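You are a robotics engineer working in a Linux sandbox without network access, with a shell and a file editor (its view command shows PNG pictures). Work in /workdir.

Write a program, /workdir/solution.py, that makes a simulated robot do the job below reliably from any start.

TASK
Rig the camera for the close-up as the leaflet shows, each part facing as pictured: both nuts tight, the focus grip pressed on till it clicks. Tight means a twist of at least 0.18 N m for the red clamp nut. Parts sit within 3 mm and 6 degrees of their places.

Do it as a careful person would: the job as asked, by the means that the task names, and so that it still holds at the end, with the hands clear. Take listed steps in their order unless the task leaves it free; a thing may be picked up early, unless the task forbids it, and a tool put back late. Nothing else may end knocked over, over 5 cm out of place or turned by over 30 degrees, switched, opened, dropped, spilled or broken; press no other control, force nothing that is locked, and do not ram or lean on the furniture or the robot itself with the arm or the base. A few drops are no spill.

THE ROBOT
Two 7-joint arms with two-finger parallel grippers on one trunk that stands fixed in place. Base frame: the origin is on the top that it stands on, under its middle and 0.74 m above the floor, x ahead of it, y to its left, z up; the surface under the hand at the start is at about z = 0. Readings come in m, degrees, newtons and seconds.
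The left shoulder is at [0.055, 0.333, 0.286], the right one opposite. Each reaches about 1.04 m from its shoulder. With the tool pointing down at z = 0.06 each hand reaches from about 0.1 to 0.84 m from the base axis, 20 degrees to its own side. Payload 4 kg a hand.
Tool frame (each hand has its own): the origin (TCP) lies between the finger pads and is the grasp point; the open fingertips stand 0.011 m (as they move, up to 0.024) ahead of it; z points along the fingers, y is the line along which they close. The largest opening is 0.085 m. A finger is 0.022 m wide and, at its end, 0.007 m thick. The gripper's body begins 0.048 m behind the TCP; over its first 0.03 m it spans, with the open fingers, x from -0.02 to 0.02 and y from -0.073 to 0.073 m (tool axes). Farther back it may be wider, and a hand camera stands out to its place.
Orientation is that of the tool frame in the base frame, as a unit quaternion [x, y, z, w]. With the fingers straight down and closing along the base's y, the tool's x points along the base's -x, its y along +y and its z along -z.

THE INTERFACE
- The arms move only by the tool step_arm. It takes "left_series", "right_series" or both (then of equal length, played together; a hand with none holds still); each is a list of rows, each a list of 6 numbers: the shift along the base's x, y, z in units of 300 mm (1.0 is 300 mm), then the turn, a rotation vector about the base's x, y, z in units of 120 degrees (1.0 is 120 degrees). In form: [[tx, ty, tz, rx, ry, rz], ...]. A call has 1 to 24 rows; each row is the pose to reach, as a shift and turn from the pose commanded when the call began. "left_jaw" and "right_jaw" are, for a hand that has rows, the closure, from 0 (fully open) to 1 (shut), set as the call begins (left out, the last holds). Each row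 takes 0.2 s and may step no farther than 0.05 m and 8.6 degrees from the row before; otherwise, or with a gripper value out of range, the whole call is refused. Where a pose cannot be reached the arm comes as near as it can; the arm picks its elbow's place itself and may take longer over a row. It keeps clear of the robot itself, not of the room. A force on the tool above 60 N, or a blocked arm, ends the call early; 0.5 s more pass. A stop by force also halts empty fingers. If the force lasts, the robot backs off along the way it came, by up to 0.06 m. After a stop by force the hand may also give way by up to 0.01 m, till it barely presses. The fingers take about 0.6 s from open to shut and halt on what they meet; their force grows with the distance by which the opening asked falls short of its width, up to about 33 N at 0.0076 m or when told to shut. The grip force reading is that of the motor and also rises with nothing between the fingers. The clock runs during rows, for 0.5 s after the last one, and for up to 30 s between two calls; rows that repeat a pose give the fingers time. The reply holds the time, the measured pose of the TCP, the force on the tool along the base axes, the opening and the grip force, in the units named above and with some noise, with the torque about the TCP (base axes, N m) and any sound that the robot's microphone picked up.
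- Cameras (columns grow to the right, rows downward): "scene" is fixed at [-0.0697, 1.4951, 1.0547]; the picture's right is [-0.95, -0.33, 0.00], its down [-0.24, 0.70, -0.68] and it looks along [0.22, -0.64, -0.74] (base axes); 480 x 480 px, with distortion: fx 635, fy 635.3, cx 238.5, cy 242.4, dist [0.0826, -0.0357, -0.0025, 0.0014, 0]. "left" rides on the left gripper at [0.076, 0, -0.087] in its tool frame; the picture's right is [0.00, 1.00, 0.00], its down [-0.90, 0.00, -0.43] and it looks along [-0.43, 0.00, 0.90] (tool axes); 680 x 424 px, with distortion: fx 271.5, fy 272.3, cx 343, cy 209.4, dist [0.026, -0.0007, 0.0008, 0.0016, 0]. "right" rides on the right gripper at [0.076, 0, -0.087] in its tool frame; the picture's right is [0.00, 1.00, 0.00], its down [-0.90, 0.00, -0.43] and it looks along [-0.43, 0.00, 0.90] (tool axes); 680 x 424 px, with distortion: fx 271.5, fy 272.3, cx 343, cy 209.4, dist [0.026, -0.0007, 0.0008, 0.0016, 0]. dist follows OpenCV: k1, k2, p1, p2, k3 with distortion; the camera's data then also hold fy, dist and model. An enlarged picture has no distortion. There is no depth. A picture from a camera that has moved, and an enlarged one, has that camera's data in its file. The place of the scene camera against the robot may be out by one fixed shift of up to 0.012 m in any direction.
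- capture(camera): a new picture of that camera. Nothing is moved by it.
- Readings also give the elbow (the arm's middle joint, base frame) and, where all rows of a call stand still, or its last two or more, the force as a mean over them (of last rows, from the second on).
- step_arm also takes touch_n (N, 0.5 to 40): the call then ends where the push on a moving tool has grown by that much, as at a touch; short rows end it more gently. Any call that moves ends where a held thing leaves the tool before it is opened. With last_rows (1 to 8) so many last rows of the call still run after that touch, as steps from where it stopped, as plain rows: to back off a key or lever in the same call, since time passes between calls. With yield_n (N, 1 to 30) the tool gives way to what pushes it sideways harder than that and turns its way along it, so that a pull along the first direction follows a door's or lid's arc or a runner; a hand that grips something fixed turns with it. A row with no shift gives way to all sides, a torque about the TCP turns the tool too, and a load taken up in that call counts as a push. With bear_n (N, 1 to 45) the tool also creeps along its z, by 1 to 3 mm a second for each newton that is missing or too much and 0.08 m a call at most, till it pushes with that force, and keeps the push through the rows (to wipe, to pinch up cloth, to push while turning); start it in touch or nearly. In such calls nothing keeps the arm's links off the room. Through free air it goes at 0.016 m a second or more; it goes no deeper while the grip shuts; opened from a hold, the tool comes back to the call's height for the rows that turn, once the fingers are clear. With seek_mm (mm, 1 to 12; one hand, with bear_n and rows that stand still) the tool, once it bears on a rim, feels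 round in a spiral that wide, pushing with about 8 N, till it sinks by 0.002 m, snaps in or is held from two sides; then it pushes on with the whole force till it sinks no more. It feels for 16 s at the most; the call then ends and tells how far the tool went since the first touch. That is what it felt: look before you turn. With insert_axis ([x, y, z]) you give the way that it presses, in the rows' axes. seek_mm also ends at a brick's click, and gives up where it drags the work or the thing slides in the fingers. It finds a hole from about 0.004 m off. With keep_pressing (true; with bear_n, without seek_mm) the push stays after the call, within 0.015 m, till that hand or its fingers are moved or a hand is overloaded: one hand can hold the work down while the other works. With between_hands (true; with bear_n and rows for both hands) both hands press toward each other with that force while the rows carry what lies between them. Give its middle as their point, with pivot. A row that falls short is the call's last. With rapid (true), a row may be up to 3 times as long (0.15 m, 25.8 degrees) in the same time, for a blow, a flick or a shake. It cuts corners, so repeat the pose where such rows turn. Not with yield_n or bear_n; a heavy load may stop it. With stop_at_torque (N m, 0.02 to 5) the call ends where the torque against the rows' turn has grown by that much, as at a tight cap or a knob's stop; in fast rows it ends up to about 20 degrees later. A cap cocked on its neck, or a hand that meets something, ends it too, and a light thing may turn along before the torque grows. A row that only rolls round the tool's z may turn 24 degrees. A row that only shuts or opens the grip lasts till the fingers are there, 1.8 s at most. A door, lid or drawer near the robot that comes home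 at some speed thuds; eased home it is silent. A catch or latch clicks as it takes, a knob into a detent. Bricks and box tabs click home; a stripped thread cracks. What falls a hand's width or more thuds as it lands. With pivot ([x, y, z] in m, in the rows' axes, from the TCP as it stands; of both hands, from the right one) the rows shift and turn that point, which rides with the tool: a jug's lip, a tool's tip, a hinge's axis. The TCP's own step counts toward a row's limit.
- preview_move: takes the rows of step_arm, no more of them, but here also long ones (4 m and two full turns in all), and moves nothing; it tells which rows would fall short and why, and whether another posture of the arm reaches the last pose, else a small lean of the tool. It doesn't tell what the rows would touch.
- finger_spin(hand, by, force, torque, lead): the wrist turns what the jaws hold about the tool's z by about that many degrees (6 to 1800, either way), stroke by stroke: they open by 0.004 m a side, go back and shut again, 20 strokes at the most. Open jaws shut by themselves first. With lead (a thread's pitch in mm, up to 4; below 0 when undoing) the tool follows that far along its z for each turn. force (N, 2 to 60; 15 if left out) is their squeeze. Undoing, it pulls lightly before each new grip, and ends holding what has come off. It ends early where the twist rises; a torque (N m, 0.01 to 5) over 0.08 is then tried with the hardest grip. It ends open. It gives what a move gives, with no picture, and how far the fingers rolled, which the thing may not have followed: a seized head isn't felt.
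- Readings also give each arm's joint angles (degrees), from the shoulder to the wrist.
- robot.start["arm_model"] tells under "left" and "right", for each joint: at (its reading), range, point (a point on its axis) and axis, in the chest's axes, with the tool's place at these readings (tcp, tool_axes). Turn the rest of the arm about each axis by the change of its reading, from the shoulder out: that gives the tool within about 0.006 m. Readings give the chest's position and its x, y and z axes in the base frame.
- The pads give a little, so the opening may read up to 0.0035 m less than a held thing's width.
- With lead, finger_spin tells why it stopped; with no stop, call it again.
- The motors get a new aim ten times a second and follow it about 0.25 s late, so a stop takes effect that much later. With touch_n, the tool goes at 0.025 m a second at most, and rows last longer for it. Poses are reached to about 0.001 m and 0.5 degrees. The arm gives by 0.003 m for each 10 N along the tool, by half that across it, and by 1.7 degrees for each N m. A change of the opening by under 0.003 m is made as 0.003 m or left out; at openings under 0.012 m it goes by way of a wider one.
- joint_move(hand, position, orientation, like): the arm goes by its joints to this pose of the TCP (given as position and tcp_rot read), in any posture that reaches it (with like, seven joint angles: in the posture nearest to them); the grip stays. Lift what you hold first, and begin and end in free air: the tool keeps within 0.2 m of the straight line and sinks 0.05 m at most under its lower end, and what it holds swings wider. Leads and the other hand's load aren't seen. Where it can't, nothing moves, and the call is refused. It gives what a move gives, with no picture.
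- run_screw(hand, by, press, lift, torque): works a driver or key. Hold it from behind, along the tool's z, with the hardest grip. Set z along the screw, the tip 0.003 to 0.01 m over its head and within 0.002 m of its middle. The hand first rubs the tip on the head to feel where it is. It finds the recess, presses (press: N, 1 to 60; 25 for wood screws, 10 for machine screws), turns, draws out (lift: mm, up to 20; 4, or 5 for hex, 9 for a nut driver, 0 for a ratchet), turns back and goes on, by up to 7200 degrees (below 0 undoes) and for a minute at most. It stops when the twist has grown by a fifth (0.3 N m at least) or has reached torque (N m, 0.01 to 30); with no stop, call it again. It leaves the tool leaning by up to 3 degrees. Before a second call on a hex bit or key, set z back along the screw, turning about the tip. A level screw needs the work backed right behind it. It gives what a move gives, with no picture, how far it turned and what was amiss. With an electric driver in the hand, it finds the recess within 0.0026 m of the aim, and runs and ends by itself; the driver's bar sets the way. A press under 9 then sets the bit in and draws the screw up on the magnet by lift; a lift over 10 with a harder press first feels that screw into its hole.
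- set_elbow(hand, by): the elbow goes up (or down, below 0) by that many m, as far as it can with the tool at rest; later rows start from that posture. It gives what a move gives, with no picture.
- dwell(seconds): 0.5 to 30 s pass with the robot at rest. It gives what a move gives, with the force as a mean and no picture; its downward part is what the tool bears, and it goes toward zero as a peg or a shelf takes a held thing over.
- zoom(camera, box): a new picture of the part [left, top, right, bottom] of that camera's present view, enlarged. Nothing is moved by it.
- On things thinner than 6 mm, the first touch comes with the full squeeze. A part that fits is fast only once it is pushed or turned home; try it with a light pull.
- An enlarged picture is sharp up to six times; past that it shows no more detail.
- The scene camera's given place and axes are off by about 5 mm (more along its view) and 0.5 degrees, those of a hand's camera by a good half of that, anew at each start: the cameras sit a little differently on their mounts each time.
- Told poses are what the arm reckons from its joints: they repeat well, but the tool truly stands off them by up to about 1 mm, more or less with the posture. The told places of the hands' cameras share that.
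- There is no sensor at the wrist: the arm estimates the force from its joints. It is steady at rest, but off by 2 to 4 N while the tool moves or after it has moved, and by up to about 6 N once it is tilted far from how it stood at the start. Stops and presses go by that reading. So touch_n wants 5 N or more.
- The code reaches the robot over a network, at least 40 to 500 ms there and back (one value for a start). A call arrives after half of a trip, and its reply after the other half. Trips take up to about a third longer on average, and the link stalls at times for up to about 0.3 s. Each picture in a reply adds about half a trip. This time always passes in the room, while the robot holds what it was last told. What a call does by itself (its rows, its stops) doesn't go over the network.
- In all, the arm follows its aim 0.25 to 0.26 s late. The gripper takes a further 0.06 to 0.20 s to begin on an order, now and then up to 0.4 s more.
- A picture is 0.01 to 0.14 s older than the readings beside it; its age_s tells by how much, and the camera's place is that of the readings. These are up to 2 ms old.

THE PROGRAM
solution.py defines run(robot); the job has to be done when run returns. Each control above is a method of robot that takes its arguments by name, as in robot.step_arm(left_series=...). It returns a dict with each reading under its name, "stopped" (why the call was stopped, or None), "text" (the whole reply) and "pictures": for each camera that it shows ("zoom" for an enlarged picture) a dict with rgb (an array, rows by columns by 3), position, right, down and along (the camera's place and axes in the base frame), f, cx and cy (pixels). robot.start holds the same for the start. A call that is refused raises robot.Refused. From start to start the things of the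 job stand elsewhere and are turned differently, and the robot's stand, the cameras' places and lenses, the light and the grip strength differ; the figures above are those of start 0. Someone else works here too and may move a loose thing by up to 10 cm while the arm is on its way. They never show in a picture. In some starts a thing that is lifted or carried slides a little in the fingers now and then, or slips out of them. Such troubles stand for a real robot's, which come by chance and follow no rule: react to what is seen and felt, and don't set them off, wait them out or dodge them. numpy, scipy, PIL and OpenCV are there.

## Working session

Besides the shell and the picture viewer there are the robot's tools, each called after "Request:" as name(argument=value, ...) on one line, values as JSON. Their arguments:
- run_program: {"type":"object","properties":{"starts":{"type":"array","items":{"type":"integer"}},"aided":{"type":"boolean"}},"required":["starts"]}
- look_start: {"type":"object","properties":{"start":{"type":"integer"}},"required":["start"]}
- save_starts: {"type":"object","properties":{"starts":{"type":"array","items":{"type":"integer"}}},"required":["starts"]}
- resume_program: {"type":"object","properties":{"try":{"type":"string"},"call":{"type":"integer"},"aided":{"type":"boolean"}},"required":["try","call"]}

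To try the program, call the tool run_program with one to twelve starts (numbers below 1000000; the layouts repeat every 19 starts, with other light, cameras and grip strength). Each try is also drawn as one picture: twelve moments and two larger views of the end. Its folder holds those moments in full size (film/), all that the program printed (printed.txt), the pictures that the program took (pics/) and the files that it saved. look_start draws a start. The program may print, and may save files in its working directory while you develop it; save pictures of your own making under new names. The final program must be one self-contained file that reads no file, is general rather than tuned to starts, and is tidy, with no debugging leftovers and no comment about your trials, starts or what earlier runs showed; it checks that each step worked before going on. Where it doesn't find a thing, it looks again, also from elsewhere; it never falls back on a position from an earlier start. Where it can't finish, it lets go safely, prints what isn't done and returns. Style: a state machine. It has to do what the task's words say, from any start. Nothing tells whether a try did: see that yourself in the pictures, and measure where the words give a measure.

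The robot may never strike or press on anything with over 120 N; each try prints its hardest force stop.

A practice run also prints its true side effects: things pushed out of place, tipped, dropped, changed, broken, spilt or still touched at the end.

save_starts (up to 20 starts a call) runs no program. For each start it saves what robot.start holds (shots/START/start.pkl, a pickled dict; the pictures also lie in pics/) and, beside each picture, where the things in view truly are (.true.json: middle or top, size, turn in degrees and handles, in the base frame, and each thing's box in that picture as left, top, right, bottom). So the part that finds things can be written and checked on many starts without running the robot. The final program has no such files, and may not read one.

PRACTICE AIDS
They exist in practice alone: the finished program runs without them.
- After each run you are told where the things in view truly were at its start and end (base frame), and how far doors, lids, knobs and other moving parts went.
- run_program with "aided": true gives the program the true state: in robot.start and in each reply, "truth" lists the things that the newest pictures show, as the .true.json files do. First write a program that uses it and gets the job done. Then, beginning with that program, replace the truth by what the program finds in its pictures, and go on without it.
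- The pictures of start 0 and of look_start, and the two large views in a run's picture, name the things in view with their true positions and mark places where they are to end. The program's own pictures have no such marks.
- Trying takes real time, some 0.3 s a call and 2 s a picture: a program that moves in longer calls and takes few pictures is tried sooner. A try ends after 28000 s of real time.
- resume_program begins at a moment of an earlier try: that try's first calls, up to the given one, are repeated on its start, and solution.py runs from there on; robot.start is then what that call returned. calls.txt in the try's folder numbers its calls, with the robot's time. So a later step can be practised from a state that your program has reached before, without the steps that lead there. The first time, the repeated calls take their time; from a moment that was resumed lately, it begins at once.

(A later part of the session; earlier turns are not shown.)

View /workdir/w/scenes0.png

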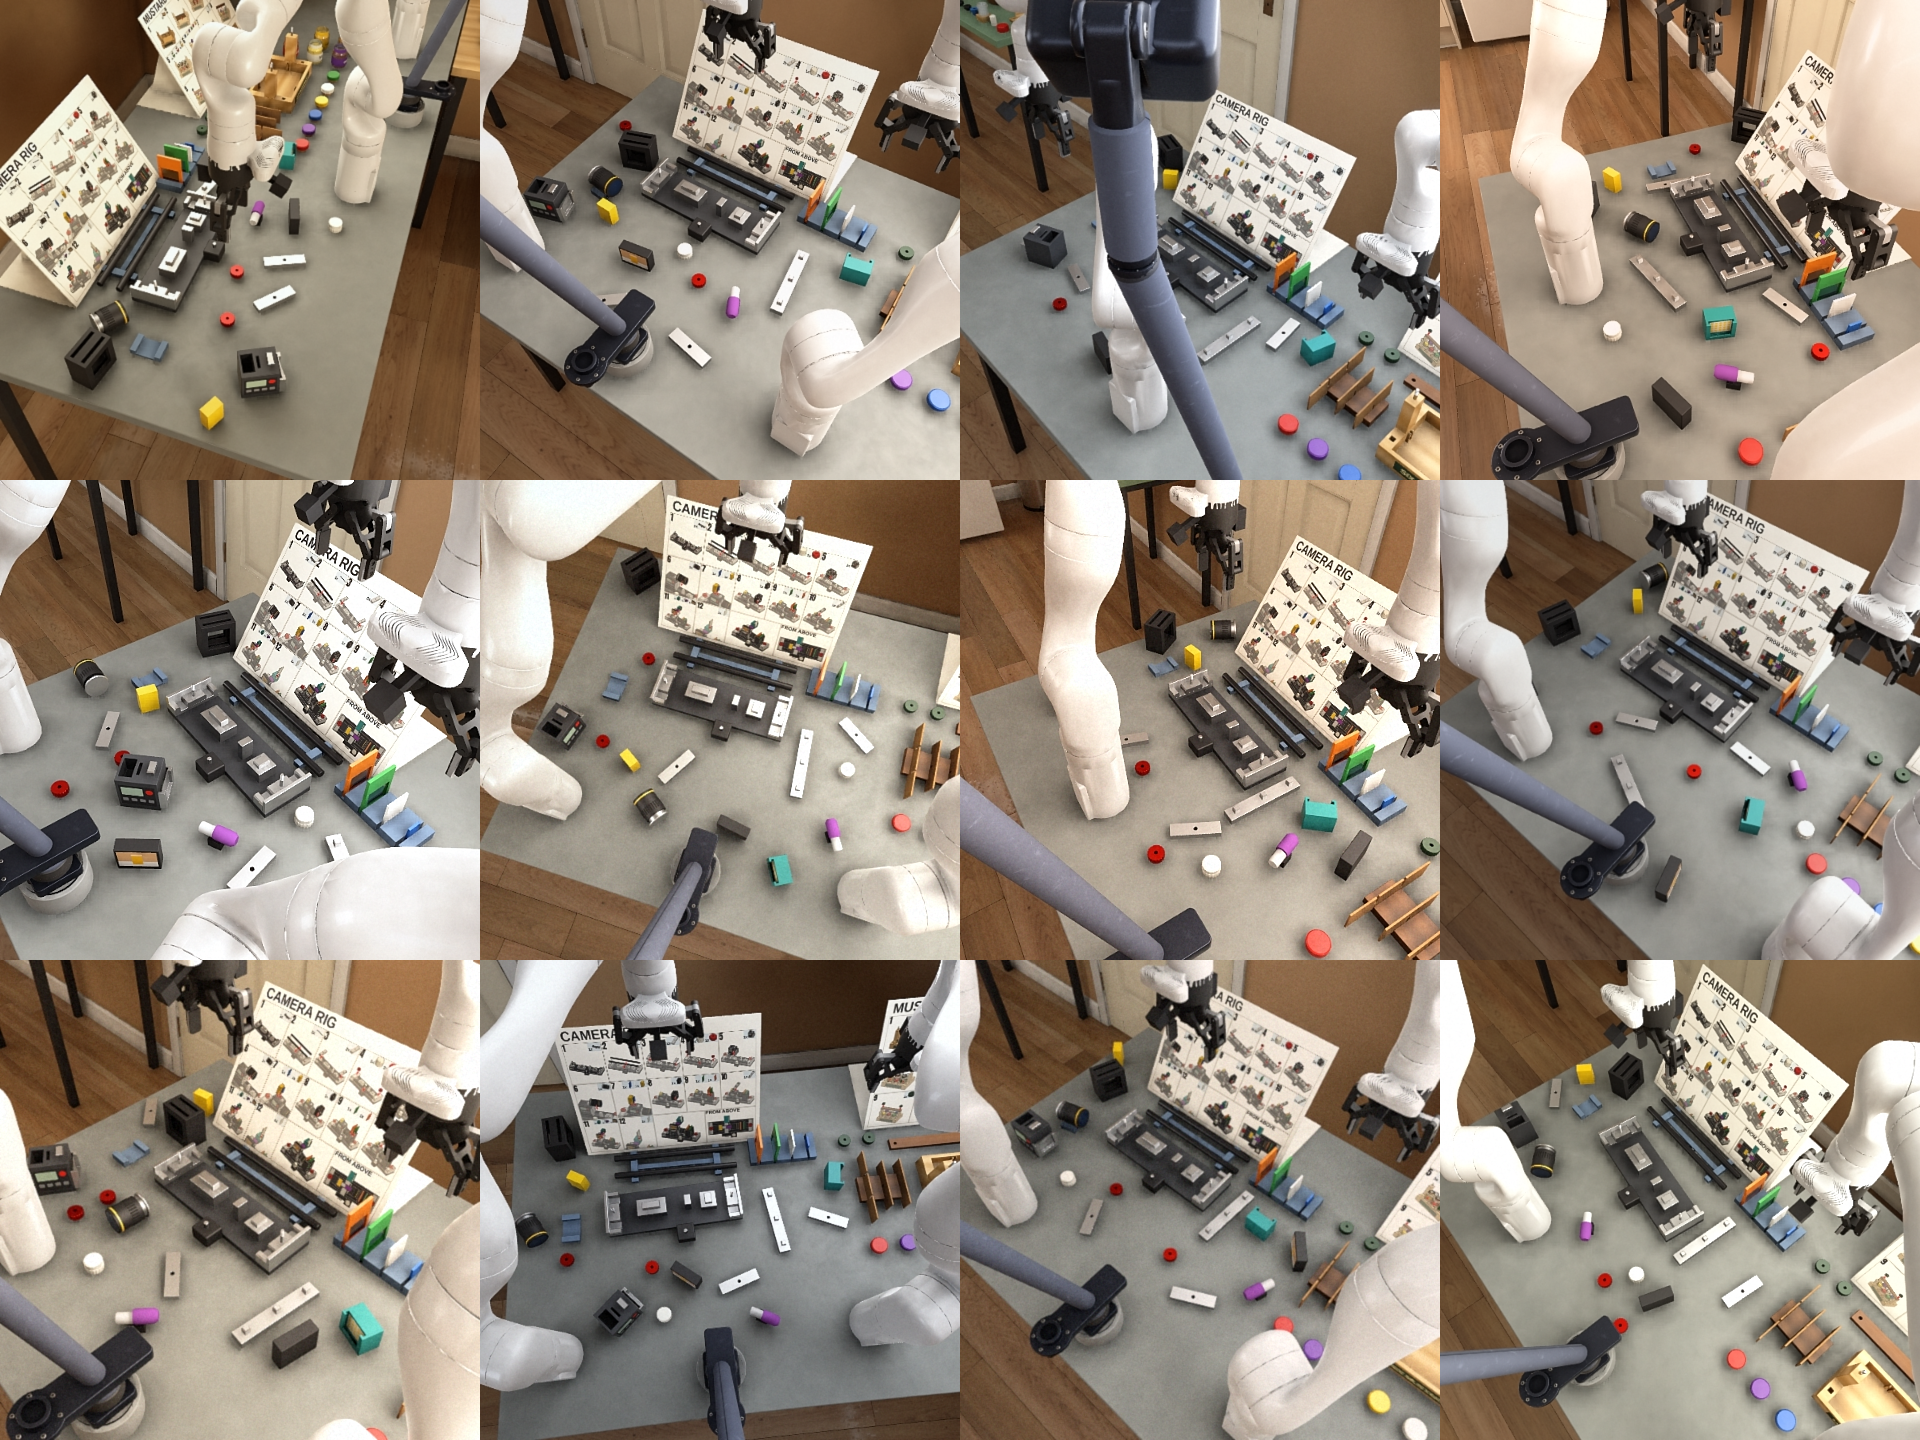

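```bash
cd /workdir; python3 -c "
import json,pickle
import numpy as np
for i in range(19):
    s=pickle.load(open(f'shots/{i}/start.pkl','rb'))
    th={}
    for c in ['scene','right','left']:
        d=json.load(open(f'shots/{i}/pics/000_{c}.true.json'))
        for t in d['things']: th[(t['name'],tuple(t['centre']))]=t
    print('START',i,'L',s['left_position'],s['left_tcp_rot'],'R',s['right_position'],s['right_tcp_rot'],'scene',s['pictures']['scene']['position'], s['pictures']['left']['f'],s['pictures']['left']['rgb'].shape)
    print('   ','; '.join(f\"{k[0].replace('camera ','')} {t['centre'][0]:.3f},{t['centre'][1]:.3f},{t['yaw']:.0f}\" for k,t in th.items()))
"; cat shots/1/start.pkl | python3 -c "
import pickle,sys
s=pickle.load(sys.stdin.buffer); print(s['text'])"
```

```text
START 0 L [0.2054, 0.7809, 0.2866] [0.0, 1.0, 0.0, 0.0] R [0.3744, 0.0382, 0.3264] [0.001, 1.0, 0.0, 0.0] scene [-0.0697  1.4951  1.0547] 271.5 (424, 680, 3)
    sled 0.352,0.660,-90; carbon rod 0.453,0.660,-90; rod clamp 0.140,0.715,139; carbon rod 0.498,0.660,-90; rod clamp 0.151,0.609,-65; film camera 0.108,0.906,-152; macro lens 0.433,0.883,-126; filter hood 0.414,0.985,-9; orange lens filter 0.485,0.460,-90; green lens filter 0.485,0.420,-90; memory cartridge 0.485,0.340,-90; battery 0.166,1.007,154; accessory bar 0.386,0.401,168; little monitor 0.166,0.488,-73; microphone 0.249,0.507,-88; floodlight 0.242,0.283,-171
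START 1 L [0.5351, 0.0954, 0.2793] [0.0, 1.0, 0.0, 0.0] R [0.4585, -0.2921, 0.2887] [0.0, 1.0, 0.0, 0.001] scene [-0.2311 -0.3709  0.9011] 271.5 (424, 680, 3)
    sled 0.352,0.060,-90; carbon rod 0.453,0.060,-90; rod clamp 0.058,0.102,39; carbon rod 0.498,0.060,-90; rod clamp 0.069,-0.096,170; film camera 0.181,0.351,-74; macro lens 0.293,0.295,-97; filter hood 0.405,0.283,-160; orange lens filter 0.485,-0.140,-90; green lens filter 0.485,-0.180,-90; memory cartridge 0.485,-0.260,-90; battery 0.228,0.233,-4; accessory bar 0.300,-0.185,-83; little monitor 0.170,0.106,-81; microphone 0.186,-0.120,-155; floodlight 0.389,-0.287,12
START 2 L [0.2116, 0.7807, 0.3033] [0.0, 1.0, 0.0, 0.0] R [0.3708, 0.0626, 0.2548] [0.0, 1.0, 0.0, 0.0] scene [-0.3352 -0.2466  0.9955] 271.5 (424, 680, 3)
    sled 0.352,0.560,-90; carbon rod 0.453,0.560,-90; rod clamp 0.169,0.692,-16; carbon rod 0.498,0.560,-90; rod clamp 0.379,0.268,97; film camera 0.159,0.810,113; macro lens 0.413,0.831,101; filter hood 0.620,0.898,162; orange lens filter 0.485,0.360,-90; green lens filter 0.485,0.320,-90; memory cartridge 0.485,0.240,-90; battery 0.556,0.819,-144; accessory bar 0.288,0.333,-92; little monitor 0.077,0.465,78; microphone 0.246,0.455,85; floodlight 0.391,0.190,73
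START 3 L [0.432, 0.6107, 0.2729] [-0.001, 1.0, 0.0, 0.0] R [0.3743, 0.0376, 0.2791] [0.0, 1.0, 0.0, 0.0] scene [ 0.0235 -0.2853  0.7437] 271.5 (424, 680, 3)
    sled 0.352,0.360,-90; carbon rod 0.453,0.360,-90; rod clamp 0.322,0.549,-97; carbon rod 0.498,0.360,-90; rod clamp 0.407,0.135,-158; film camera 0.112,0.530,-126; macro lens 0.219,0.420,-55; filter hood 0.597,0.655,-136; orange lens filter 0.485,0.160,-90; green lens filter 0.485,0.120,-90; memory cartridge 0.485,0.040,-90; battery 0.205,0.593,28; accessory bar 0.203,0.279,16; little monitor 0.138,0.027,113; microphone 0.250,0.034,148; floodlight 0.271,0.136,-103
START 4 L [0.5425, 0.0228, 0.3485] [0.0, 1.0, 0.0, 0.0] R [0.3583, -0.2882, 0.3543] [0.0, 1.0, 0.0, 0.0] scene [-0.0344 -0.4864  0.792 ] 271.5 (424, 680, 3)
    sled 0.352,0.060,-90; carbon rod 0.453,0.060,-90; rod clamp 0.202,0.234,-42; carbon rod 0.498,0.060,-90; rod clamp 0.245,-0.159,-78; film camera 0.188,0.063,-44; macro lens 0.236,0.368,87; filter hood 0.511,0.324,73; orange lens filter 0.485,-0.140,-90; green lens filter 0.485,-0.180,-90; memory cartridge 0.485,-0.260,-90; battery 0.297,0.247,76; accessory bar 0.354,-0.260,157; little monitor 0.115,-0.043,-37; microphone 0.234,-0.086,-63; white diffuser 0.485,-0.220,-90
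START 5 L [0.5406, 0.0527, 0.3272] [0.0, 1.0, 0.0, 0.0] R [0.4623, -0.4234, 0.2702] [0.0, 1.0, 0.001, 0.0] scene [-0.0062 -0.0515  1.0259] 271.5 (424, 680, 3)
    sled 0.352,0.060,-90; carbon rod 0.453,0.060,-90; rod clamp 0.195,0.110,60; carbon rod 0.498,0.060,-90; rod clamp 0.386,-0.253,144; film camera 0.204,0.374,-13; macro lens 0.092,0.130,55; filter hood 0.630,0.350,-125; orange lens filter 0.485,-0.140,-90; green lens filter 0.485,-0.180,-90; memory cartridge 0.485,-0.260,-90; battery 0.174,0.208,-32; accessory bar 0.287,-0.152,-86; little monitor 0.104,-0.048,81; microphone 0.154,-0.250,28; floodlight 0.052,-0.161,118
START 6 L [0.4125, 0.5079, 0.2746] [0.0, 1.0, 0.0, 0.001] R [0.3743, 0.0363, 0.2863] [0.0, 1.0, 0.0, 0.0] scene [-0.0571 -0.2249  0.7567] 271.5 (424, 680, 3)
    sled 0.326,0.359,-91; carbon rod 0.439,0.354,-91; rod clamp 0.154,0.436,-108; carbon rod 0.484,0.354,-91; rod clamp 0.168,0.178,-117; macro lens 0.529,0.643,150; filter hood 0.378,0.700,-57; orange lens filter 0.485,0.160,-90; green lens filter 0.485,0.120,-90; memory cartridge 0.485,0.040,-90; battery 0.402,0.583,8; accessory bar 0.309,0.169,-91; little monitor 0.360,-0.006,-162; microphone 0.267,0.059,19; floodlight 0.366,0.084,50; white diffuser 0.485,0.080,-90
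START 7 L [0.4795, 0.2554, 0.2477] [-0.001, 1.0, 0.0, 0.0] R [0.431, -0.1601, 0.2988] [0.0, 1.0, 0.0, 0.0] scene [-0.1506 -0.2637  0.9193] 271.5 (424, 680, 3)
    sled 0.352,0.160,-90; carbon rod 0.453,0.160,-90; rod clamp 0.238,0.184,25; carbon rod 0.498,0.160,-90; rod clamp 0.325,-0.059,176; film camera 0.109,0.437,178; macro lens 0.595,0.455,-13; filter hood 0.311,0.503,75; orange lens filter 0.485,-0.040,-90; green lens filter 0.485,-0.080,-90; memory cartridge 0.485,-0.160,-90; battery 0.499,0.422,132; accessory bar 0.112,0.086,154; little monitor 0.024,-0.096,17; microphone 0.345,-0.158,-130; floodlight 0.218,-0.138,116
START 8 L [0.4045, 0.2195, 0.3181] [-0.002, 1.0, -0.001, 0.0] R [0.437, -0.1436, 0.2683] [0.0, 1.0, 0.0, 0.0] scene [-0.103  -0.3732  0.7697] 271.5 (424, 680, 3)
    sled 0.352,0.160,-90; carbon rod 0.453,0.160,-90; rod clamp 0.444,0.490,-42; carbon rod 0.498,0.160,-90; rod clamp 0.204,0.114,-41; film camera 0.189,0.440,-32; macro lens 0.226,0.265,176; filter hood 0.453,0.380,-2; orange lens filter 0.485,-0.040,-90; green lens filter 0.485,-0.080,-90; memory cartridge 0.485,-0.160,-90; battery 0.534,0.417,-170; accessory bar 0.276,-0.055,-96; little monitor 0.248,-0.118,170; microphone 0.109,0.077,-40; floodlight 0.340,-0.166,161
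START 9 L [0.5409, 0.0508, 0.3429] [-0.001, 1.0, 0.0, 0.0] R [0.4816, -0.3881, 0.2562] [0.003, 1.0, 0.001, -0.001] scene [0.0089 0.0177 1.0099] 271.5 (424, 680, 3)
    sled 0.343,0.071,-88; carbon rod 0.453,0.060,-90; rod clamp 0.174,-0.058,-162; carbon rod 0.498,0.060,-90; rod clamp 0.300,-0.281,155; film camera 0.132,0.198,-48; macro lens 0.335,0.393,-150; filter hood 0.549,0.329,97; orange lens filter 0.485,-0.140,-90; green lens filter 0.485,-0.180,-90; memory cartridge 0.485,-0.260,-90; battery 0.443,0.288,150; accessory bar 0.307,-0.161,-83; little monitor 0.196,0.055,-129; microphone 0.093,-0.102,-118; floodlight 0.395,-0.309,-101
START 10 L [0.4372, 0.1416, 0.3125] [0.001, 1.0, -0.001, 0.001] R [0.491, -0.233, 0.2786] [0.0, 1.0, 0.0, 0.001] scene [-0.1093 -0.3452  0.9061] 271.5 (424, 680, 3)
    sled 0.352,0.160,-90; carbon rod 0.453,0.160,-90; rod clamp 0.150,0.180,119; carbon rod 0.498,0.160,-90; rod clamp 0.155,-0.111,-153; film camera 0.210,0.434,-90; macro lens 0.314,0.425,-75; filter hood 0.449,0.436,-108; orange lens filter 0.485,-0.040,-90; green lens filter 0.485,-0.080,-90; memory cartridge 0.485,-0.160,-90; battery 0.546,0.504,-49; accessory bar 0.347,-0.042,-93; little monitor 0.367,-0.214,-142; microphone 0.247,-0.202,159; floodlight 0.371,-0.114,-1
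START 11 L [0.4323, 0.3299, 0.2676] [-0.001, 1.0, 0.0, 0.001] R [0.4504, -0.0925, 0.2574] [0.0, 1.0, 0.0, 0.0] scene [ 0.0723 -0.1937  0.9373] 271.5 (424, 680, 3)
    sled 0.316,0.247,-97; carbon rod 0.453,0.260,-90; rod clamp 0.296,0.594,142; carbon rod 0.498,0.260,-90; rod clamp 0.323,-0.089,-96; film camera 0.166,0.553,85; macro lens 0.163,0.431,-132; filter hood 0.457,0.502,106; orange lens filter 0.485,0.060,-90; green lens filter 0.485,0.020,-90; memory cartridge 0.485,-0.060,-90; battery 0.384,0.584,57; accessory bar 0.335,0.047,-93; little monitor 0.171,0.007,162; microphone 0.148,0.229,-129; floodlight 0.636,-0.063,158
START 12 L [0.5071, 0.1958, 0.2495] [0.0, 1.0, 0.0, 0.0] R [0.4446, -0.1143, 0.2626] [-0.002, 1.0, 0.0, 0.0] scene [-0.1451 -0.4022  0.8828] 271.5 (424, 680, 3)
    sled 0.352,0.160,-90; carbon rod 0.453,0.160,-90; rod clamp 0.196,0.320,8; carbon rod 0.498,0.160,-90; rod clamp 0.109,0.057,-100; film camera 0.092,0.190,85; filter hood 0.478,0.427,-75; orange lens filter 0.485,-0.040,-90; green lens filter 0.485,-0.080,-90; memory cartridge 0.485,-0.160,-90; battery 0.547,0.512,82; accessory bar 0.327,-0.075,-105; little monitor 0.084,-0.072,-167; microphone 0.344,-0.169,-175; floodlight 0.561,-0.172,167; white diffuser 0.485,-0.120,-90
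START 13 L [0.4506, 0.0954, 0.2615] [-0.001, 1.0, 0.0, 0.001] R [0.4216, -0.3436, 0.3341] [0.001, 1.0, 0.0, 0.001] scene [-0.0065 -0.0884  1.0849] 271.5 (424, 680, 3)
    sled 0.352,0.060,-90; carbon rod 0.453,0.060,-90; rod clamp 0.085,0.240,-91; carbon rod 0.498,0.060,-90; rod clamp 0.153,-0.122,-86; film camera 0.229,0.371,179; macro lens 0.347,0.296,-96; filter hood 0.447,0.310,-122; orange lens filter 0.485,-0.140,-90; green lens filter 0.485,-0.180,-90; memory cartridge 0.485,-0.260,-90; battery 0.551,0.397,164; accessory bar 0.316,-0.131,-87; little monitor 0.140,-0.208,1; microphone 0.351,-0.292,-72; floodlight 0.372,-0.204,-57
START 14 L [0.4261, 0.1726, 0.3559] [0.0, 1.0, 0.0, -0.001] R [0.4412, -0.1315, 0.3408] [0.0, 1.0, 0.0, 0.001] scene [-0.0573 -0.404   0.8207] 271.5 (424, 680, 3)
    sled 0.352,0.160,-90; carbon rod 0.453,0.160,-90; rod clamp 0.178,0.129,-15; carbon rod 0.498,0.160,-90; rod clamp 0.152,0.021,116; film camera 0.114,0.459,-75; macro lens 0.222,0.486,24; filter hood 0.451,0.459,29; orange lens filter 0.485,-0.040,-90; green lens filter 0.485,-0.080,-90; memory cartridge 0.485,-0.160,-90; battery 0.340,0.492,-164; accessory bar 0.309,-0.055,86; little monitor 0.053,-0.126,73; microphone 0.394,-0.114,-17; floodlight 0.343,-0.205,-160
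START 15 L [0.4668, 0.5903, 0.2675] [0.0, 1.0, 0.0, 0.0] R [0.3752, 0.0182, 0.3563] [0.001, 1.0, 0.0, -0.001] scene [-0.0255  1.0627  0.6404] 271.5 (424, 680, 3)
    sled 0.322,0.340,88; carbon rod 0.441,0.364,-92; rod clamp 0.303,0.544,86; carbon rod 0.486,0.363,-92; rod clamp 0.170,0.183,-134; film camera 0.232,0.681,108; macro lens 0.325,0.702,165; filter hood 0.483,0.641,12; orange lens filter 0.485,0.160,-90; green lens filter 0.485,0.120,-90; memory cartridge 0.485,0.040,-90; battery 0.110,0.572,126; accessory bar 0.342,0.148,-90; little monitor 0.158,-0.012,-161; microphone 0.243,0.036,-14; floodlight 0.347,0.087,-109
START 16 L [0.5532, 0.4623, 0.2615] [0.0, 1.0, 0.0, 0.0] R [0.4568, -0.049, 0.2673] [0.0, 1.0, 0.0, 0.0] scene [-0.3287 -0.4538  0.9194] 271.5 (424, 680, 3)
    sled 0.352,0.260,-90; carbon rod 0.453,0.260,-90; rod clamp 0.213,0.350,98; carbon rod 0.498,0.260,-90; rod clamp 0.400,-0.055,164; film camera 0.101,0.511,-89; macro lens 0.362,0.592,67; filter hood 0.579,0.528,-128; orange lens filter 0.485,0.060,-90; green lens filter 0.485,0.020,-90; memory cartridge 0.485,-0.060,-90; battery 0.467,0.590,73; accessory bar 0.348,0.066,-94; little monitor 0.198,0.028,153; microphone 0.274,-0.044,-152; floodlight 0.287,-0.125,-173
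START 17 L [0.4402, 0.1332, 0.3108] [-0.001, 1.0, 0.0, 0.0] R [0.4566, -0.2952, 0.2722] [0.0, 1.0, 0.0, 0.0] scene [-0.2121 -0.4635  0.7883] 271.5 (424, 680, 3)
    sled 0.352,0.060,-90; carbon rod 0.453,0.060,-90; rod clamp 0.243,0.152,-8; carbon rod 0.498,0.060,-90; rod clamp 0.186,0.051,175; film camera 0.158,0.267,82; macro lens 0.172,0.403,-18; filter hood 0.456,0.266,-91; orange lens filter 0.485,-0.140,-90; green lens filter 0.485,-0.180,-90; memory cartridge 0.485,-0.260,-90; battery 0.420,0.399,100; accessory bar 0.249,-0.112,176; little monitor 0.399,-0.241,-159; microphone 0.311,-0.282,45; floodlight 0.593,-0.247,158
START 18 L [0.3721, 0.5382, 0.318] [0.0, 1.0, 0.0, 0.0] R [0.3763, 0.0017, 0.3293] [0.0, 1.0, 0.0, 0.0] scene [-0.142   1.2713  0.6773] 271.5 (424, 680, 3)
    sled 0.352,0.610,-90; carbon rod 0.453,0.610,-90; rod clamp 0.243,0.723,-162; carbon rod 0.498,0.610,-90; rod clamp 0.189,0.406,38; film camera 0.112,0.888,41; macro lens 0.136,0.636,100; filter hood 0.472,0.871,-81; orange lens filter 0.485,0.410,-90; green lens filter 0.485,0.370,-90; memory cartridge 0.485,0.290,-90; battery 0.301,0.937,-44; accessory bar 0.052,0.497,87; little monitor 0.352,0.274,-157; microphone 0.234,0.584,37; floodlight 0.201,0.279,73
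time_s: 0.0
left_position: [0.5351, 0.0954, 0.2793]
left_tcp_rot: [0.0, 1.0, 0.0, 0.0]
left_wrist_force: [0.0, 0.0, 0.0]
left_wrist_torque: [0.0, 0.0, 0.0]
left_grip_width: 0.0853
left_grip_force: 0.0
left_joint angles: [10.5, 34.8, -29.9, 67.7, 16.8, 81.6, 141.7]
left_elbow: [0.2949, 0.293, 0.6331]
right_position: [0.4585, -0.2921, 0.2887]
right_tcp_rot: [0.0, 1.0, 0.0, 0.001]
right_wrist_force: [0.0, 0.0, 0.0]
right_wrist_torque: [0.0, 0.0, 0.0]
right_grip_width: 0.0853
right_grip_force: 0.0
right_joint angles: [-43.8, 38.8, -86.2, 92.4, 38.9, 85.7, 135.2]
right_elbow: [0.2388, -0.517, 0.6182]
chest position: [-0.0001, -0.0001, 0.2857]
chest axes: [[1.0, 0.0004, 0.0], [-0.0004, 1.0, 0.0], [0.0, 0.0, 1.0]]
```

View /workdir/w/scenes1.png

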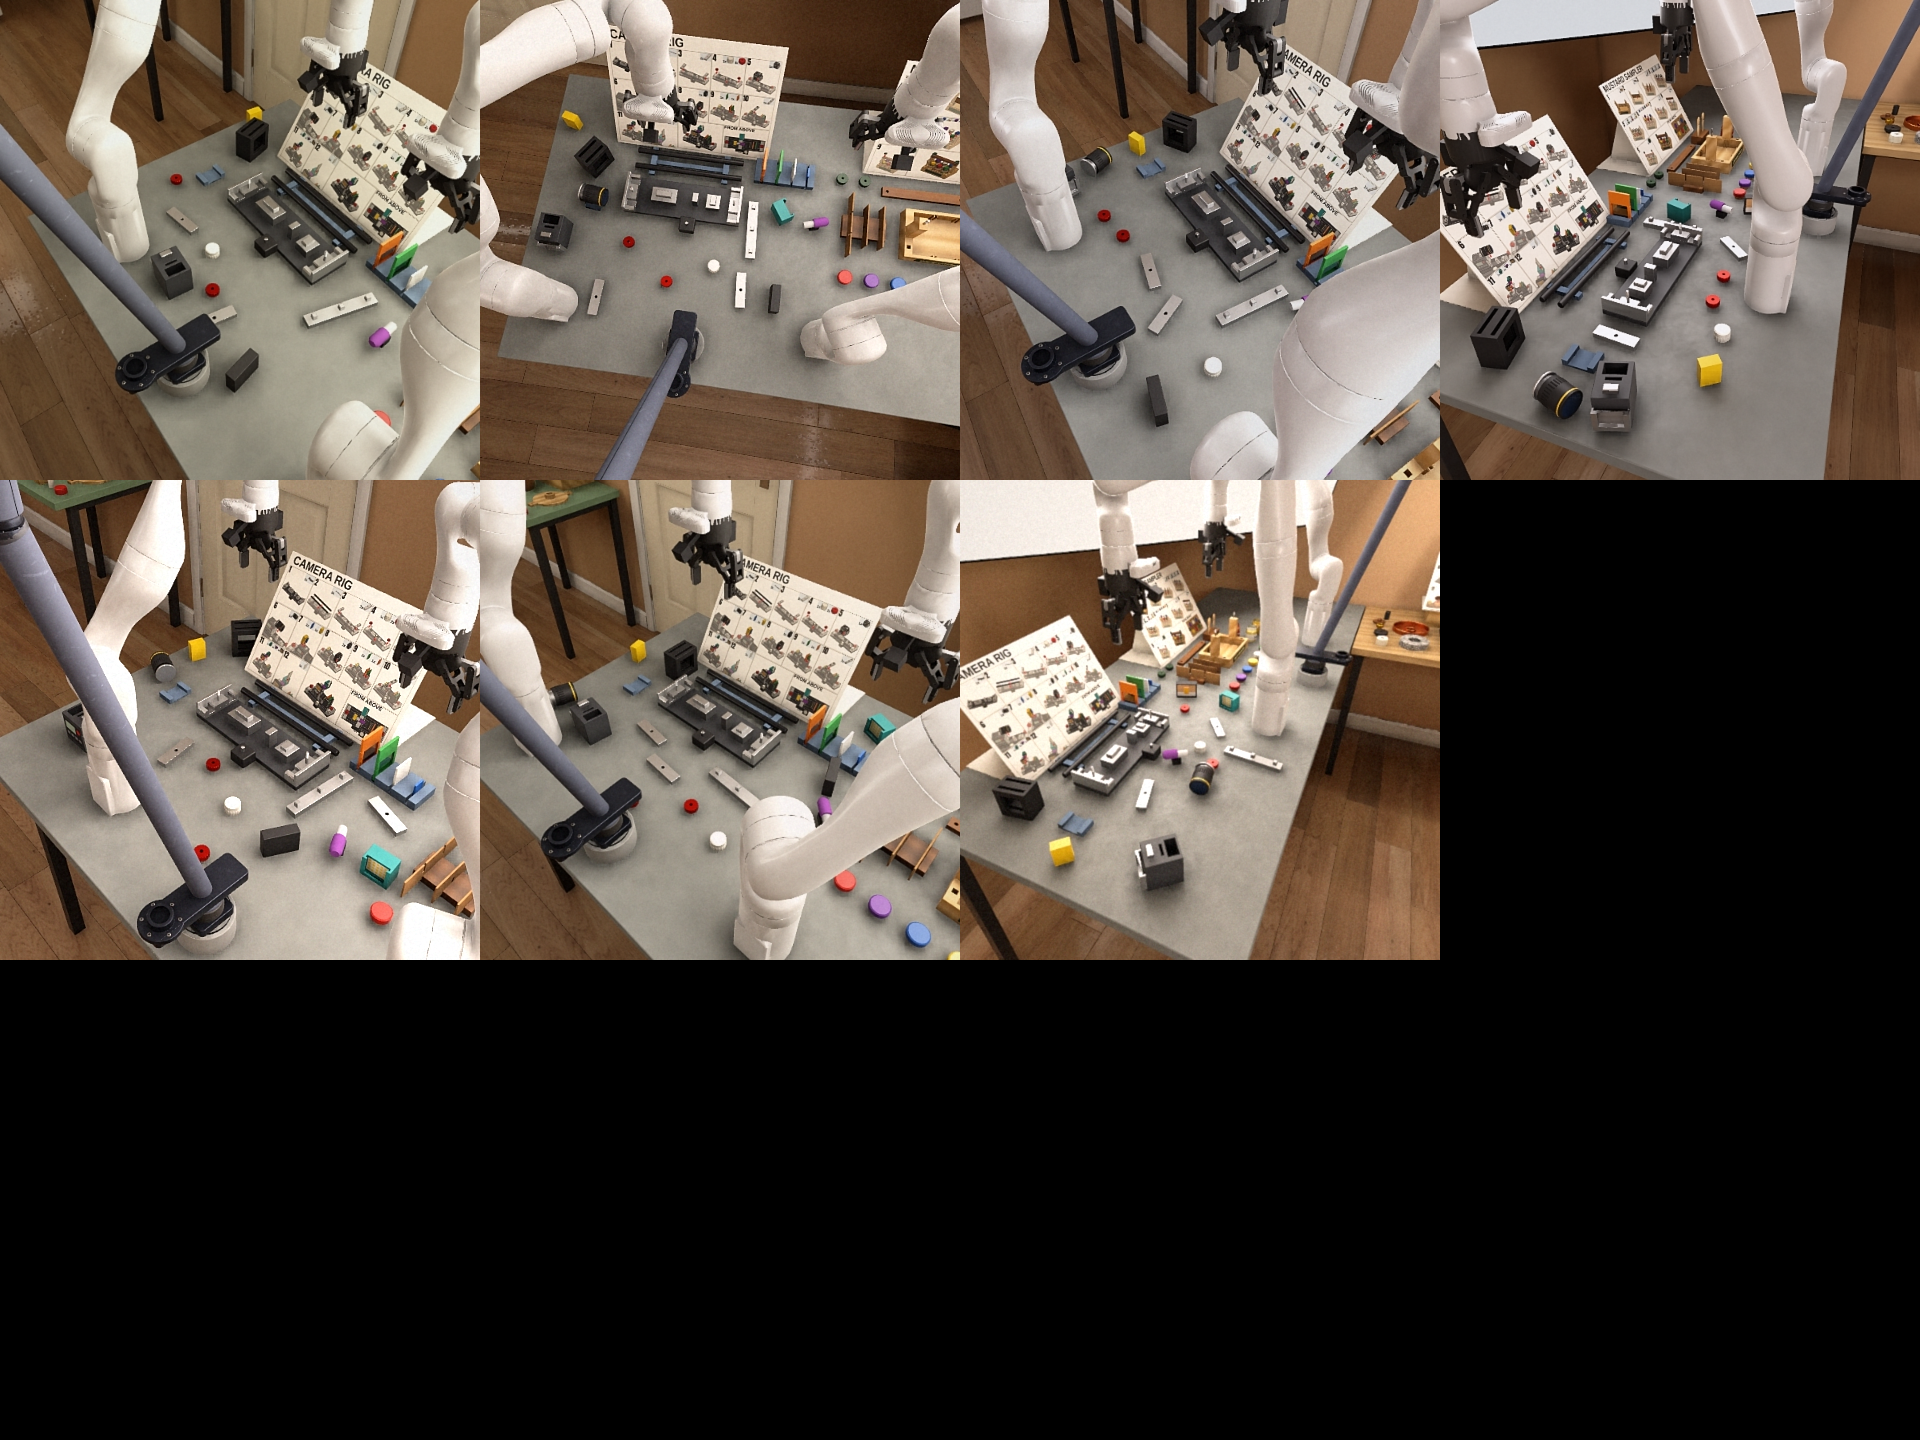

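```bash
cd /workdir; cat > w/base.py <<'EOF'
import math, time, pickle, os
import numpy as np
import cv2
from scipy.spatial.transform import Rotation as Rot

def Rz(d): return Rot.from_euler('z', d, degrees=True).as_matrix()
def Ry(d): return Rot.from_euler('y', d, degrees=True).as_matrix()
def Rx(d): return Rot.from_euler('x', d, degrees=True).as_matrix()
DOWN = np.diag([-1., 1., -1.])
def down(yaw=0, pitch=0): return Rz(yaw) @ Ry(pitch) @ DOWN

class X:
    def __init__(s, robot):
        s.r = robot; s.last = robot.start
        s.cmd = {h: s.pose(h) for h in ('left', 'right')}
    def pose(s, h):
        return np.array(s.last[h + '_position']), Rot.from_quat(s.last[h + '_tcp_rot']).as_matrix()
    def move(s, h, p=None, R=None, jaw=None, step=0.045, ang=8.0, hold=0, **kw):
        p0, R0 = s.cmd[h]
        p = p0 if p is None else np.array(p, float); R = R0 if R is None else R
        rv = Rot.from_matrix(R @ R0.T).as_rotvec()
        n = max(1, int(math.ceil(max(np.linalg.norm(p - p0) / step, np.degrees(np.linalg.norm(rv)) / ang))))
        done = 0
        while done < n:
            k = min(24 - hold, n - done)
            rows = [list((p - p0) * (i + 1) / n / 0.3) + list(np.degrees(rv) * (i + 1) / n / 120) for i in range(k)]
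            rows += [rows[-1]] * hold
            a = {h + '_series': [[float(v) for v in r] for r in rows]}
            if jaw is not None: a[h + '_jaw'] = jaw
            s.last = s.r.step_arm(**a, **kw)
            done += k
            if s.last['stopped']:
                print('stopped', s.last['stopped']); s.cmd[h] = s.pose(h); return s.last
        s.cmd[h] = (p, R)
        return s.last
def save(name, pic):
    cv2.imwrite(name + '.png', pic['rgb'][..., ::-1])
    pickle.dump({k: v for k, v in pic.items() if k != 'rgb'}, open(name + '.pkl', 'wb'))
EOF
cat w/base.py - > solution.py <<'EOF'
def run(robot):
    x = X(robot)
    print(os.getcwd(), [a for a in dir(robot) if not a.startswith('_')])
    t=time.time()
    r = x.move('left', [0.35, 0.45, 0.35])
    print(r['text'], list(r.keys()), list(r['pictures'].keys()), time.time()-t)
    r = robot.zoom(camera='scene', box=[70, 40, 290, 200]); print(r['text'], r['pictures']['zoom']['rgb'].shape, {k:v for k,v in r['pictures']['zoom'].items() if k!='rgb'}, time.time()-t)
    r = x.move('left', [0.45, 0.06, 0.25], down(180, 20))
    print(r['text'])
    r = robot.capture(camera='left'); print(r['text'], time.time()-t)
    r = robot.zoom(camera='left', box=[170, 0, 510, 212]); print(r['text'], r['pictures']['zoom']['rgb'].shape, {k:v for k,v in r['pictures']['zoom'].items() if k!='rgb'}, time.time()-t)
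EOF
```

```text
(no output)
```

Request:
run_program(starts=[9], aided=true)

```text
start 9: the program ran to its end; ended at 11 s after 5 calls; force stops 0; side effects: none; picture: runs/002_start9/film.png
truly, at the start (base frame, m): camera sled middle [0.343, 0.071, 0.032], turned -88.0 degrees; carbon rod middle [0.453, 0.06, 0.013], turned -90.0 degrees; rod clamp middle [0.174, -0.058, 0.006], turned -162.0 degrees; carbon rod middle [0.498, 0.06, 0.013], turned -90.0 degrees; rod clamp middle [0.3, -0.281, 0.006], turned 155.0 degrees; film camera middle [0.132, 0.198, 0.041], turned -48.0 degrees; macro lens middle [0.335, 0.393, 0.025], turned -150.0 degrees; filter hood middle [0.549, 0.329, 0.039], turned 97.0 degrees; orange lens filter middle [0.485, -0.14, 0.047], turned -90.0 degrees; green lens filter middle [0.485, -0.18, 0.047], turned -90.0 degrees; memory cartridge middle [0.485, -0.26, 0.022], turned -90.0 degrees; camera battery middle [0.443, 0.288, 0.025], turned 150.0 degrees; accessory bar middle [0.307, -0.161, 0.013], turned -83.0 degrees; little monitor middle [0.196, 0.055, 0.026], turned -129.0 degrees; camera microphone middle [0.093, -0.102, 0.021], turned -118.0 degrees; camera floodlight middle [0.395, -0.309, 0.023], turned -101.0 degrees
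truly, at the end (base frame, m): camera sled middle [0.343, 0.071, 0.032], turned -88.0 degrees; carbon rod middle [0.453, 0.06, 0.013], turned -90.0 degrees; rod clamp middle [0.174, -0.058, 0.006], turned -162.0 degrees; carbon rod middle [0.498, 0.06, 0.013], turned -90.0 degrees; rod clamp middle [0.3, -0.281, 0.006], turned 155.0 degrees; film camera middle [0.132, 0.198, 0.041], turned -48.0 degrees; macro lens middle [0.335, 0.393, 0.025], turned -150.0 degrees; filter hood middle [0.549, 0.329, 0.039], turned 97.0 degrees; orange lens filter middle [0.485, -0.14, 0.047], turned -90.0 degrees; green lens filter middle [0.485, -0.18, 0.047], turned -90.0 degrees; memory cartridge middle [0.485, -0.26, 0.022], turned -90.0 degrees; camera battery middle [0.443, 0.288, 0.025], turned 150.0 degrees; accessory bar middle [0.307, -0.161, 0.013], turned -83.0 degrees; little monitor middle [0.196, 0.055, 0.026], turned -129.0 degrees; camera microphone middle [0.093, -0.102, 0.021], turned -118.0 degrees; camera floodlight middle [0.395, -0.309, 0.023], turned -101.0 degrees
force: 0.0
left_joint angles: [-94.2, 22.3, -96.8, 96.8, 22.0, 86.0, 175.3]
left_elbow: [0.0361, 0.483, 0.677]
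right_position: [0.4814, -0.3883, 0.256]
right_tcp_rot: [0.003, 1.0, 0.001, -0.001]
right_wrist_force: [0.4, 0.7, 0.7]
right_wrist_torque: [-0.06, 0.02, -0.06]
right_grip_width: 0.0851
right_grip_force: 0.1
right_joint angles: [29.3, 24.4, 54.2, 94.8, -20.7, 71.7, -151.2]
right_elbow: [0.219, -0.2498, 0.6671]
left joints allow a turn about the tool's z of: [40.0, -360.0]
chest position: [-0.0003, 0.0002, 0.2858]
chest axes: [[1.0, 0.0, 0.0], [0.0, 1.0, 0.0], [0.0, 0.0, 1.0]] ['stopped', 'text', 'time_s', 'left_position', 'left_tcp_rot', 'left_wrist_force', 'left_wrist_torque', 'left_grip_width', 'left_grip_force', 'left_joint angles', 'left_elbow', 'right_position', 'right_tcp_rot', 'right_wrist_force', 'right_wrist_torque', 'right_grip_width', 'right_grip_force', 'right_joint angles', 'right_elbow', "left joints allow a turn about the tool's z of", 'chest position', 'chest axes', 'truth', 'pictures'] [] 3.311082363128662
2.20 times; it has an f, cx and cy of its own (480, 480, 3) {'position': array([0.0089, 0.0177, 1.0099]), 'right': array([-0.1063, -0.9943,  0.    ]), 'down': array([-0.9375,  0.1002, -0.3334]), 'along': array([ 0.3315, -0.0354, -0.9428]), 'f': 998.3, 'cx': 366.9, 'cy': 504.3, 'age_s': 0.03} 4.4326324462890625
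time_s: 10.1
left_position: [0.4502, 0.0594, 0.2499]
left_tcp_rot: [0.985, 0.002, 0.173, 0.0]
left_wrist_force: [-2.0, -1.0, 0.8]
left_wrist_torque: [0.1, -0.27, 0.04]
left_grip_width: 0.0851
left_grip_force: 0.0
left_joint angles: [26.8, 17.6, -21.4, 101.7, 27.1, 50.9, -62.0]
left_elbow: [0.174, 0.2791, 0.6881]
right_position: [0.4815, -0.3882, 0.2562]
right_tcp_rot: [0.003, 1.0, 0.001, -0.001]
right_wrist_force: [0.4, 0.7, 0.6]
right_wrist_torque: [-0.06, 0.03, -0.06]
right_grip_width: 0.0851
right_grip_force: 0.1
right_joint angles: [29.4, 24.3, 54.2, 94.8, -20.6, 71.7, -151.2]
right_elbow: [0.219, -0.2498, 0.6671]
left joints allow a turn about the tool's z of: [270.0, -200.0]
chest position: [-0.0003, 0.0002, 0.2858]
chest axes: [[1.0, -0.0001, 0.0], [0.0001, 1.0, 0.0], [0.0, 0.0, 1.0]]
taken 11.112242937088013
2.02 times; it has an f, cx and cy of its own (423, 680, 3) {'position': array([0.4927, 0.0593, 0.358 ]), 'right': array([ 0.0031, -1.    , -0.0024]), 'down': array([-0.9951, -0.0033,  0.0988]), 'along': array([-0.0988,  0.0021, -0.9951]), 'f': 548.3, 'cx': 346.7, 'cy': 417.1, 'age_s': 0.021} 11.977539777755737
```

```bash
cd /workdir; ls -R runs/002_start9 | head -60; cat runs/002_start9/calls.txt; head -c 1500 runs/002_start9/printed.txt
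```

```text
runs/002_start9:
calls.txt
film
film.png
pics
printed.txt
solution.py

runs/002_start9/film:
00_0s.png
01_0s.png
02_0s.png
03_10s.png
04_10s.png
05_10s.png
06_10s.png
07_10s.png
08_10s.png
09_11s.png
10_11s.png
11_11s.png

runs/002_start9/pics:
000_left.json
000_left.png
000_right.json
000_right.png
000_scene.json
000_scene.png
002_zoom.json
002_zoom.png
005_left.json
005_left.png
006_zoom.json
006_zoom.png
1 3.9 s step_arm
2 4.2 s zoom
3 10.1 s step_arm
4 10.3 s capture
5 10.6 s zoom
/workdir/runs/002_start9 ['Refused', 'start']
time_s: 3.9
left_position: [0.3497, 0.4499, 0.3497]
left_tcp_rot: [-0.001, 1.0, -0.002, 0.002]
left_wrist_force: [-1.4, -1.1, 2.1]
left_wrist_torque: [0.14, -0.08, 0.14]
left_grip_width: 0.0851
left_grip_force: 0.0
left_joint angles: [-94.2, 22.3, -96.8, 96.8, 22.0, 86.0, 175.3]
left_elbow: [0.0361, 0.483, 0.677]
right_position: [0.4814, -0.3883, 0.256]
right_tcp_rot: [0.003, 1.0, 0.001, -0.001]
right_wrist_force: [0.4, 0.7, 0.7]
right_wrist_torque: [-0.06, 0.02, -0.06]
right_grip_width: 0.0851
right_grip_force: 0.1
right_joint angles: [29.3, 24.4, 54.2, 94.8, -20.7, 71.7, -151.2]
right_elbow: [0.219, -0.2498, 0.6671]
left joints allow a turn about the tool's z of: [40.0, -360.0]
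chest position: [-0.0003, 0.0002, 0.2858]
chest axes: [[1.0, 0.0, 0.0], [0.0, 1.0, 0.0], [0.0, 0.0, 1.0]] ['stopped', 'text', 'time_s', 'left_position', 'left_tcp_rot', 'left_wrist_force', 'left_wrist_torque', 'left_grip_width', 'left_grip_force', 'left_joint angles', 'left_elbow', 'right_position', 'right_tcp_rot', 'right_wrist_force', 'right_wrist_torque', 'right_grip_width', 'right_grip_force', 'right_joint angles', 'right_elbow', "left joints allow a turn about the tool's z of", 'chest position', 'chest axes', 'truth', 'pictures'] [] 3.311082363128662
2.20 times; it has an f, cx and cy of its own (480, 480, 3) {'position': array([0.0089, 0.0177, 1.0099]), 'right': array([-0.1063, -0.9943,  0.    ]), 'down': array([-0.9375,  0.1002, -0.3334]), 'along':
```

View /workdir/runs/002_start9/film.png

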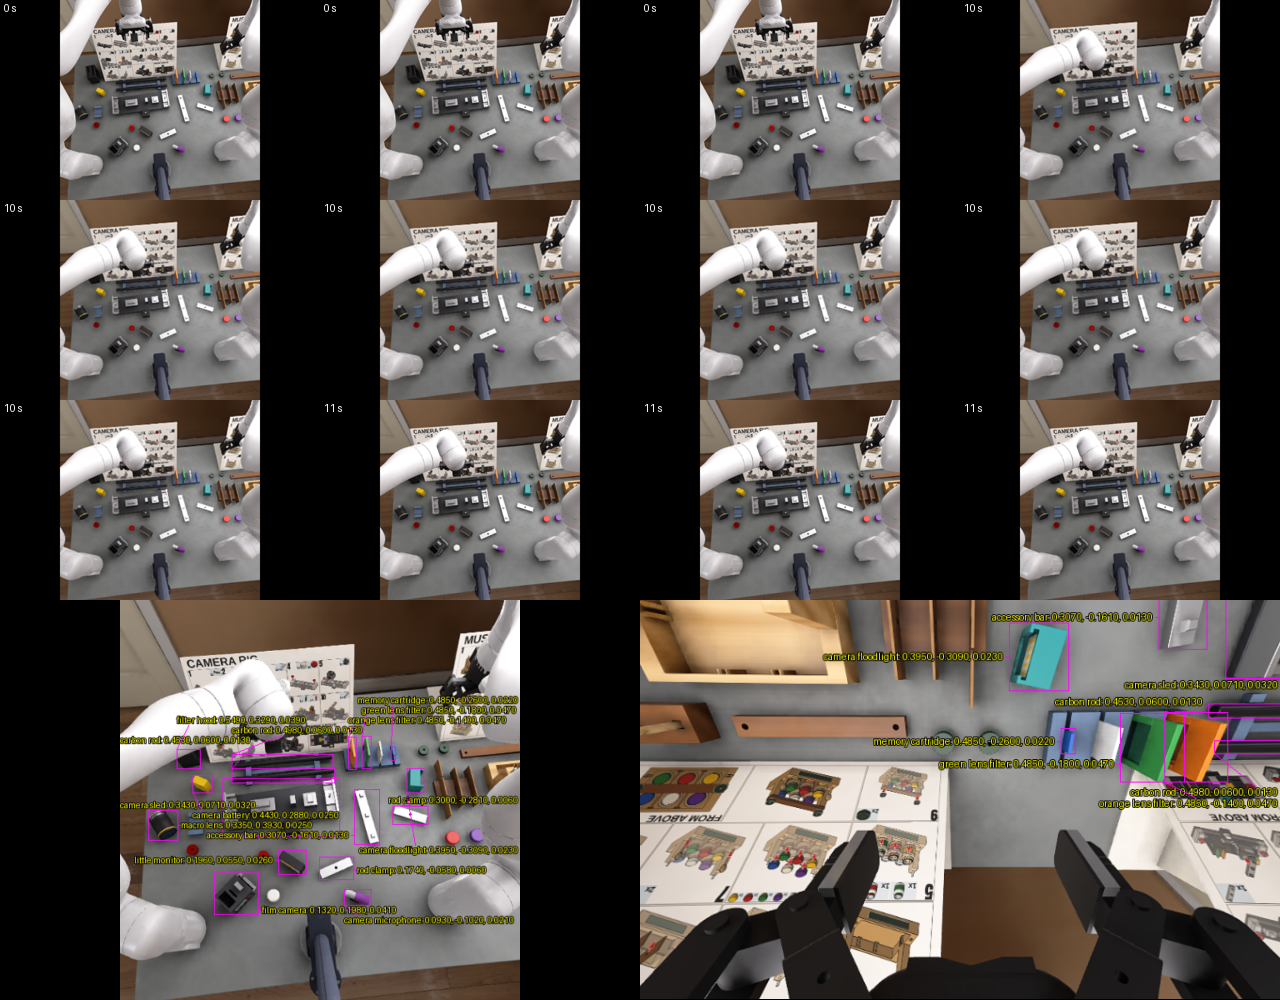

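View /workdir/runs/002_start9/pics/002_zoom.png

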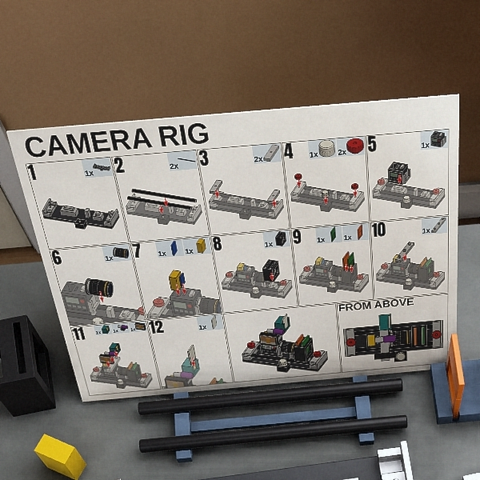

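View /workdir/runs/002_start9/pics/005_left.png

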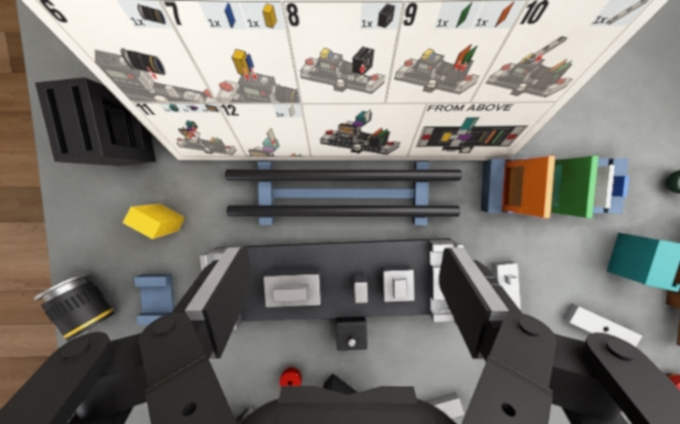

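```bash
cd /workdir; cat w/base.py - > solution.py <<'EOF'
def run(robot):
    x = X(robot)
    r = x.move('left', [0.40, 0.06, 0.30], down(170, 20))
    r = x.move('left', [0.40, 0.06, 0.19], down(180, 80))
    print(r['text'])
    r = robot.capture(camera='left')
    r = x.move('left', [0.40, 0.06, 0.14], down(180, 85))
    print(r['text'])
    r = robot.capture(camera='left')
    for j,top in enumerate([0, 100]):
        for i,left in enumerate([130,260,390]):
            r = robot.zoom(camera='left', box=[left, top, left+170, top+106])
EOF
```

```text
(no output)
```

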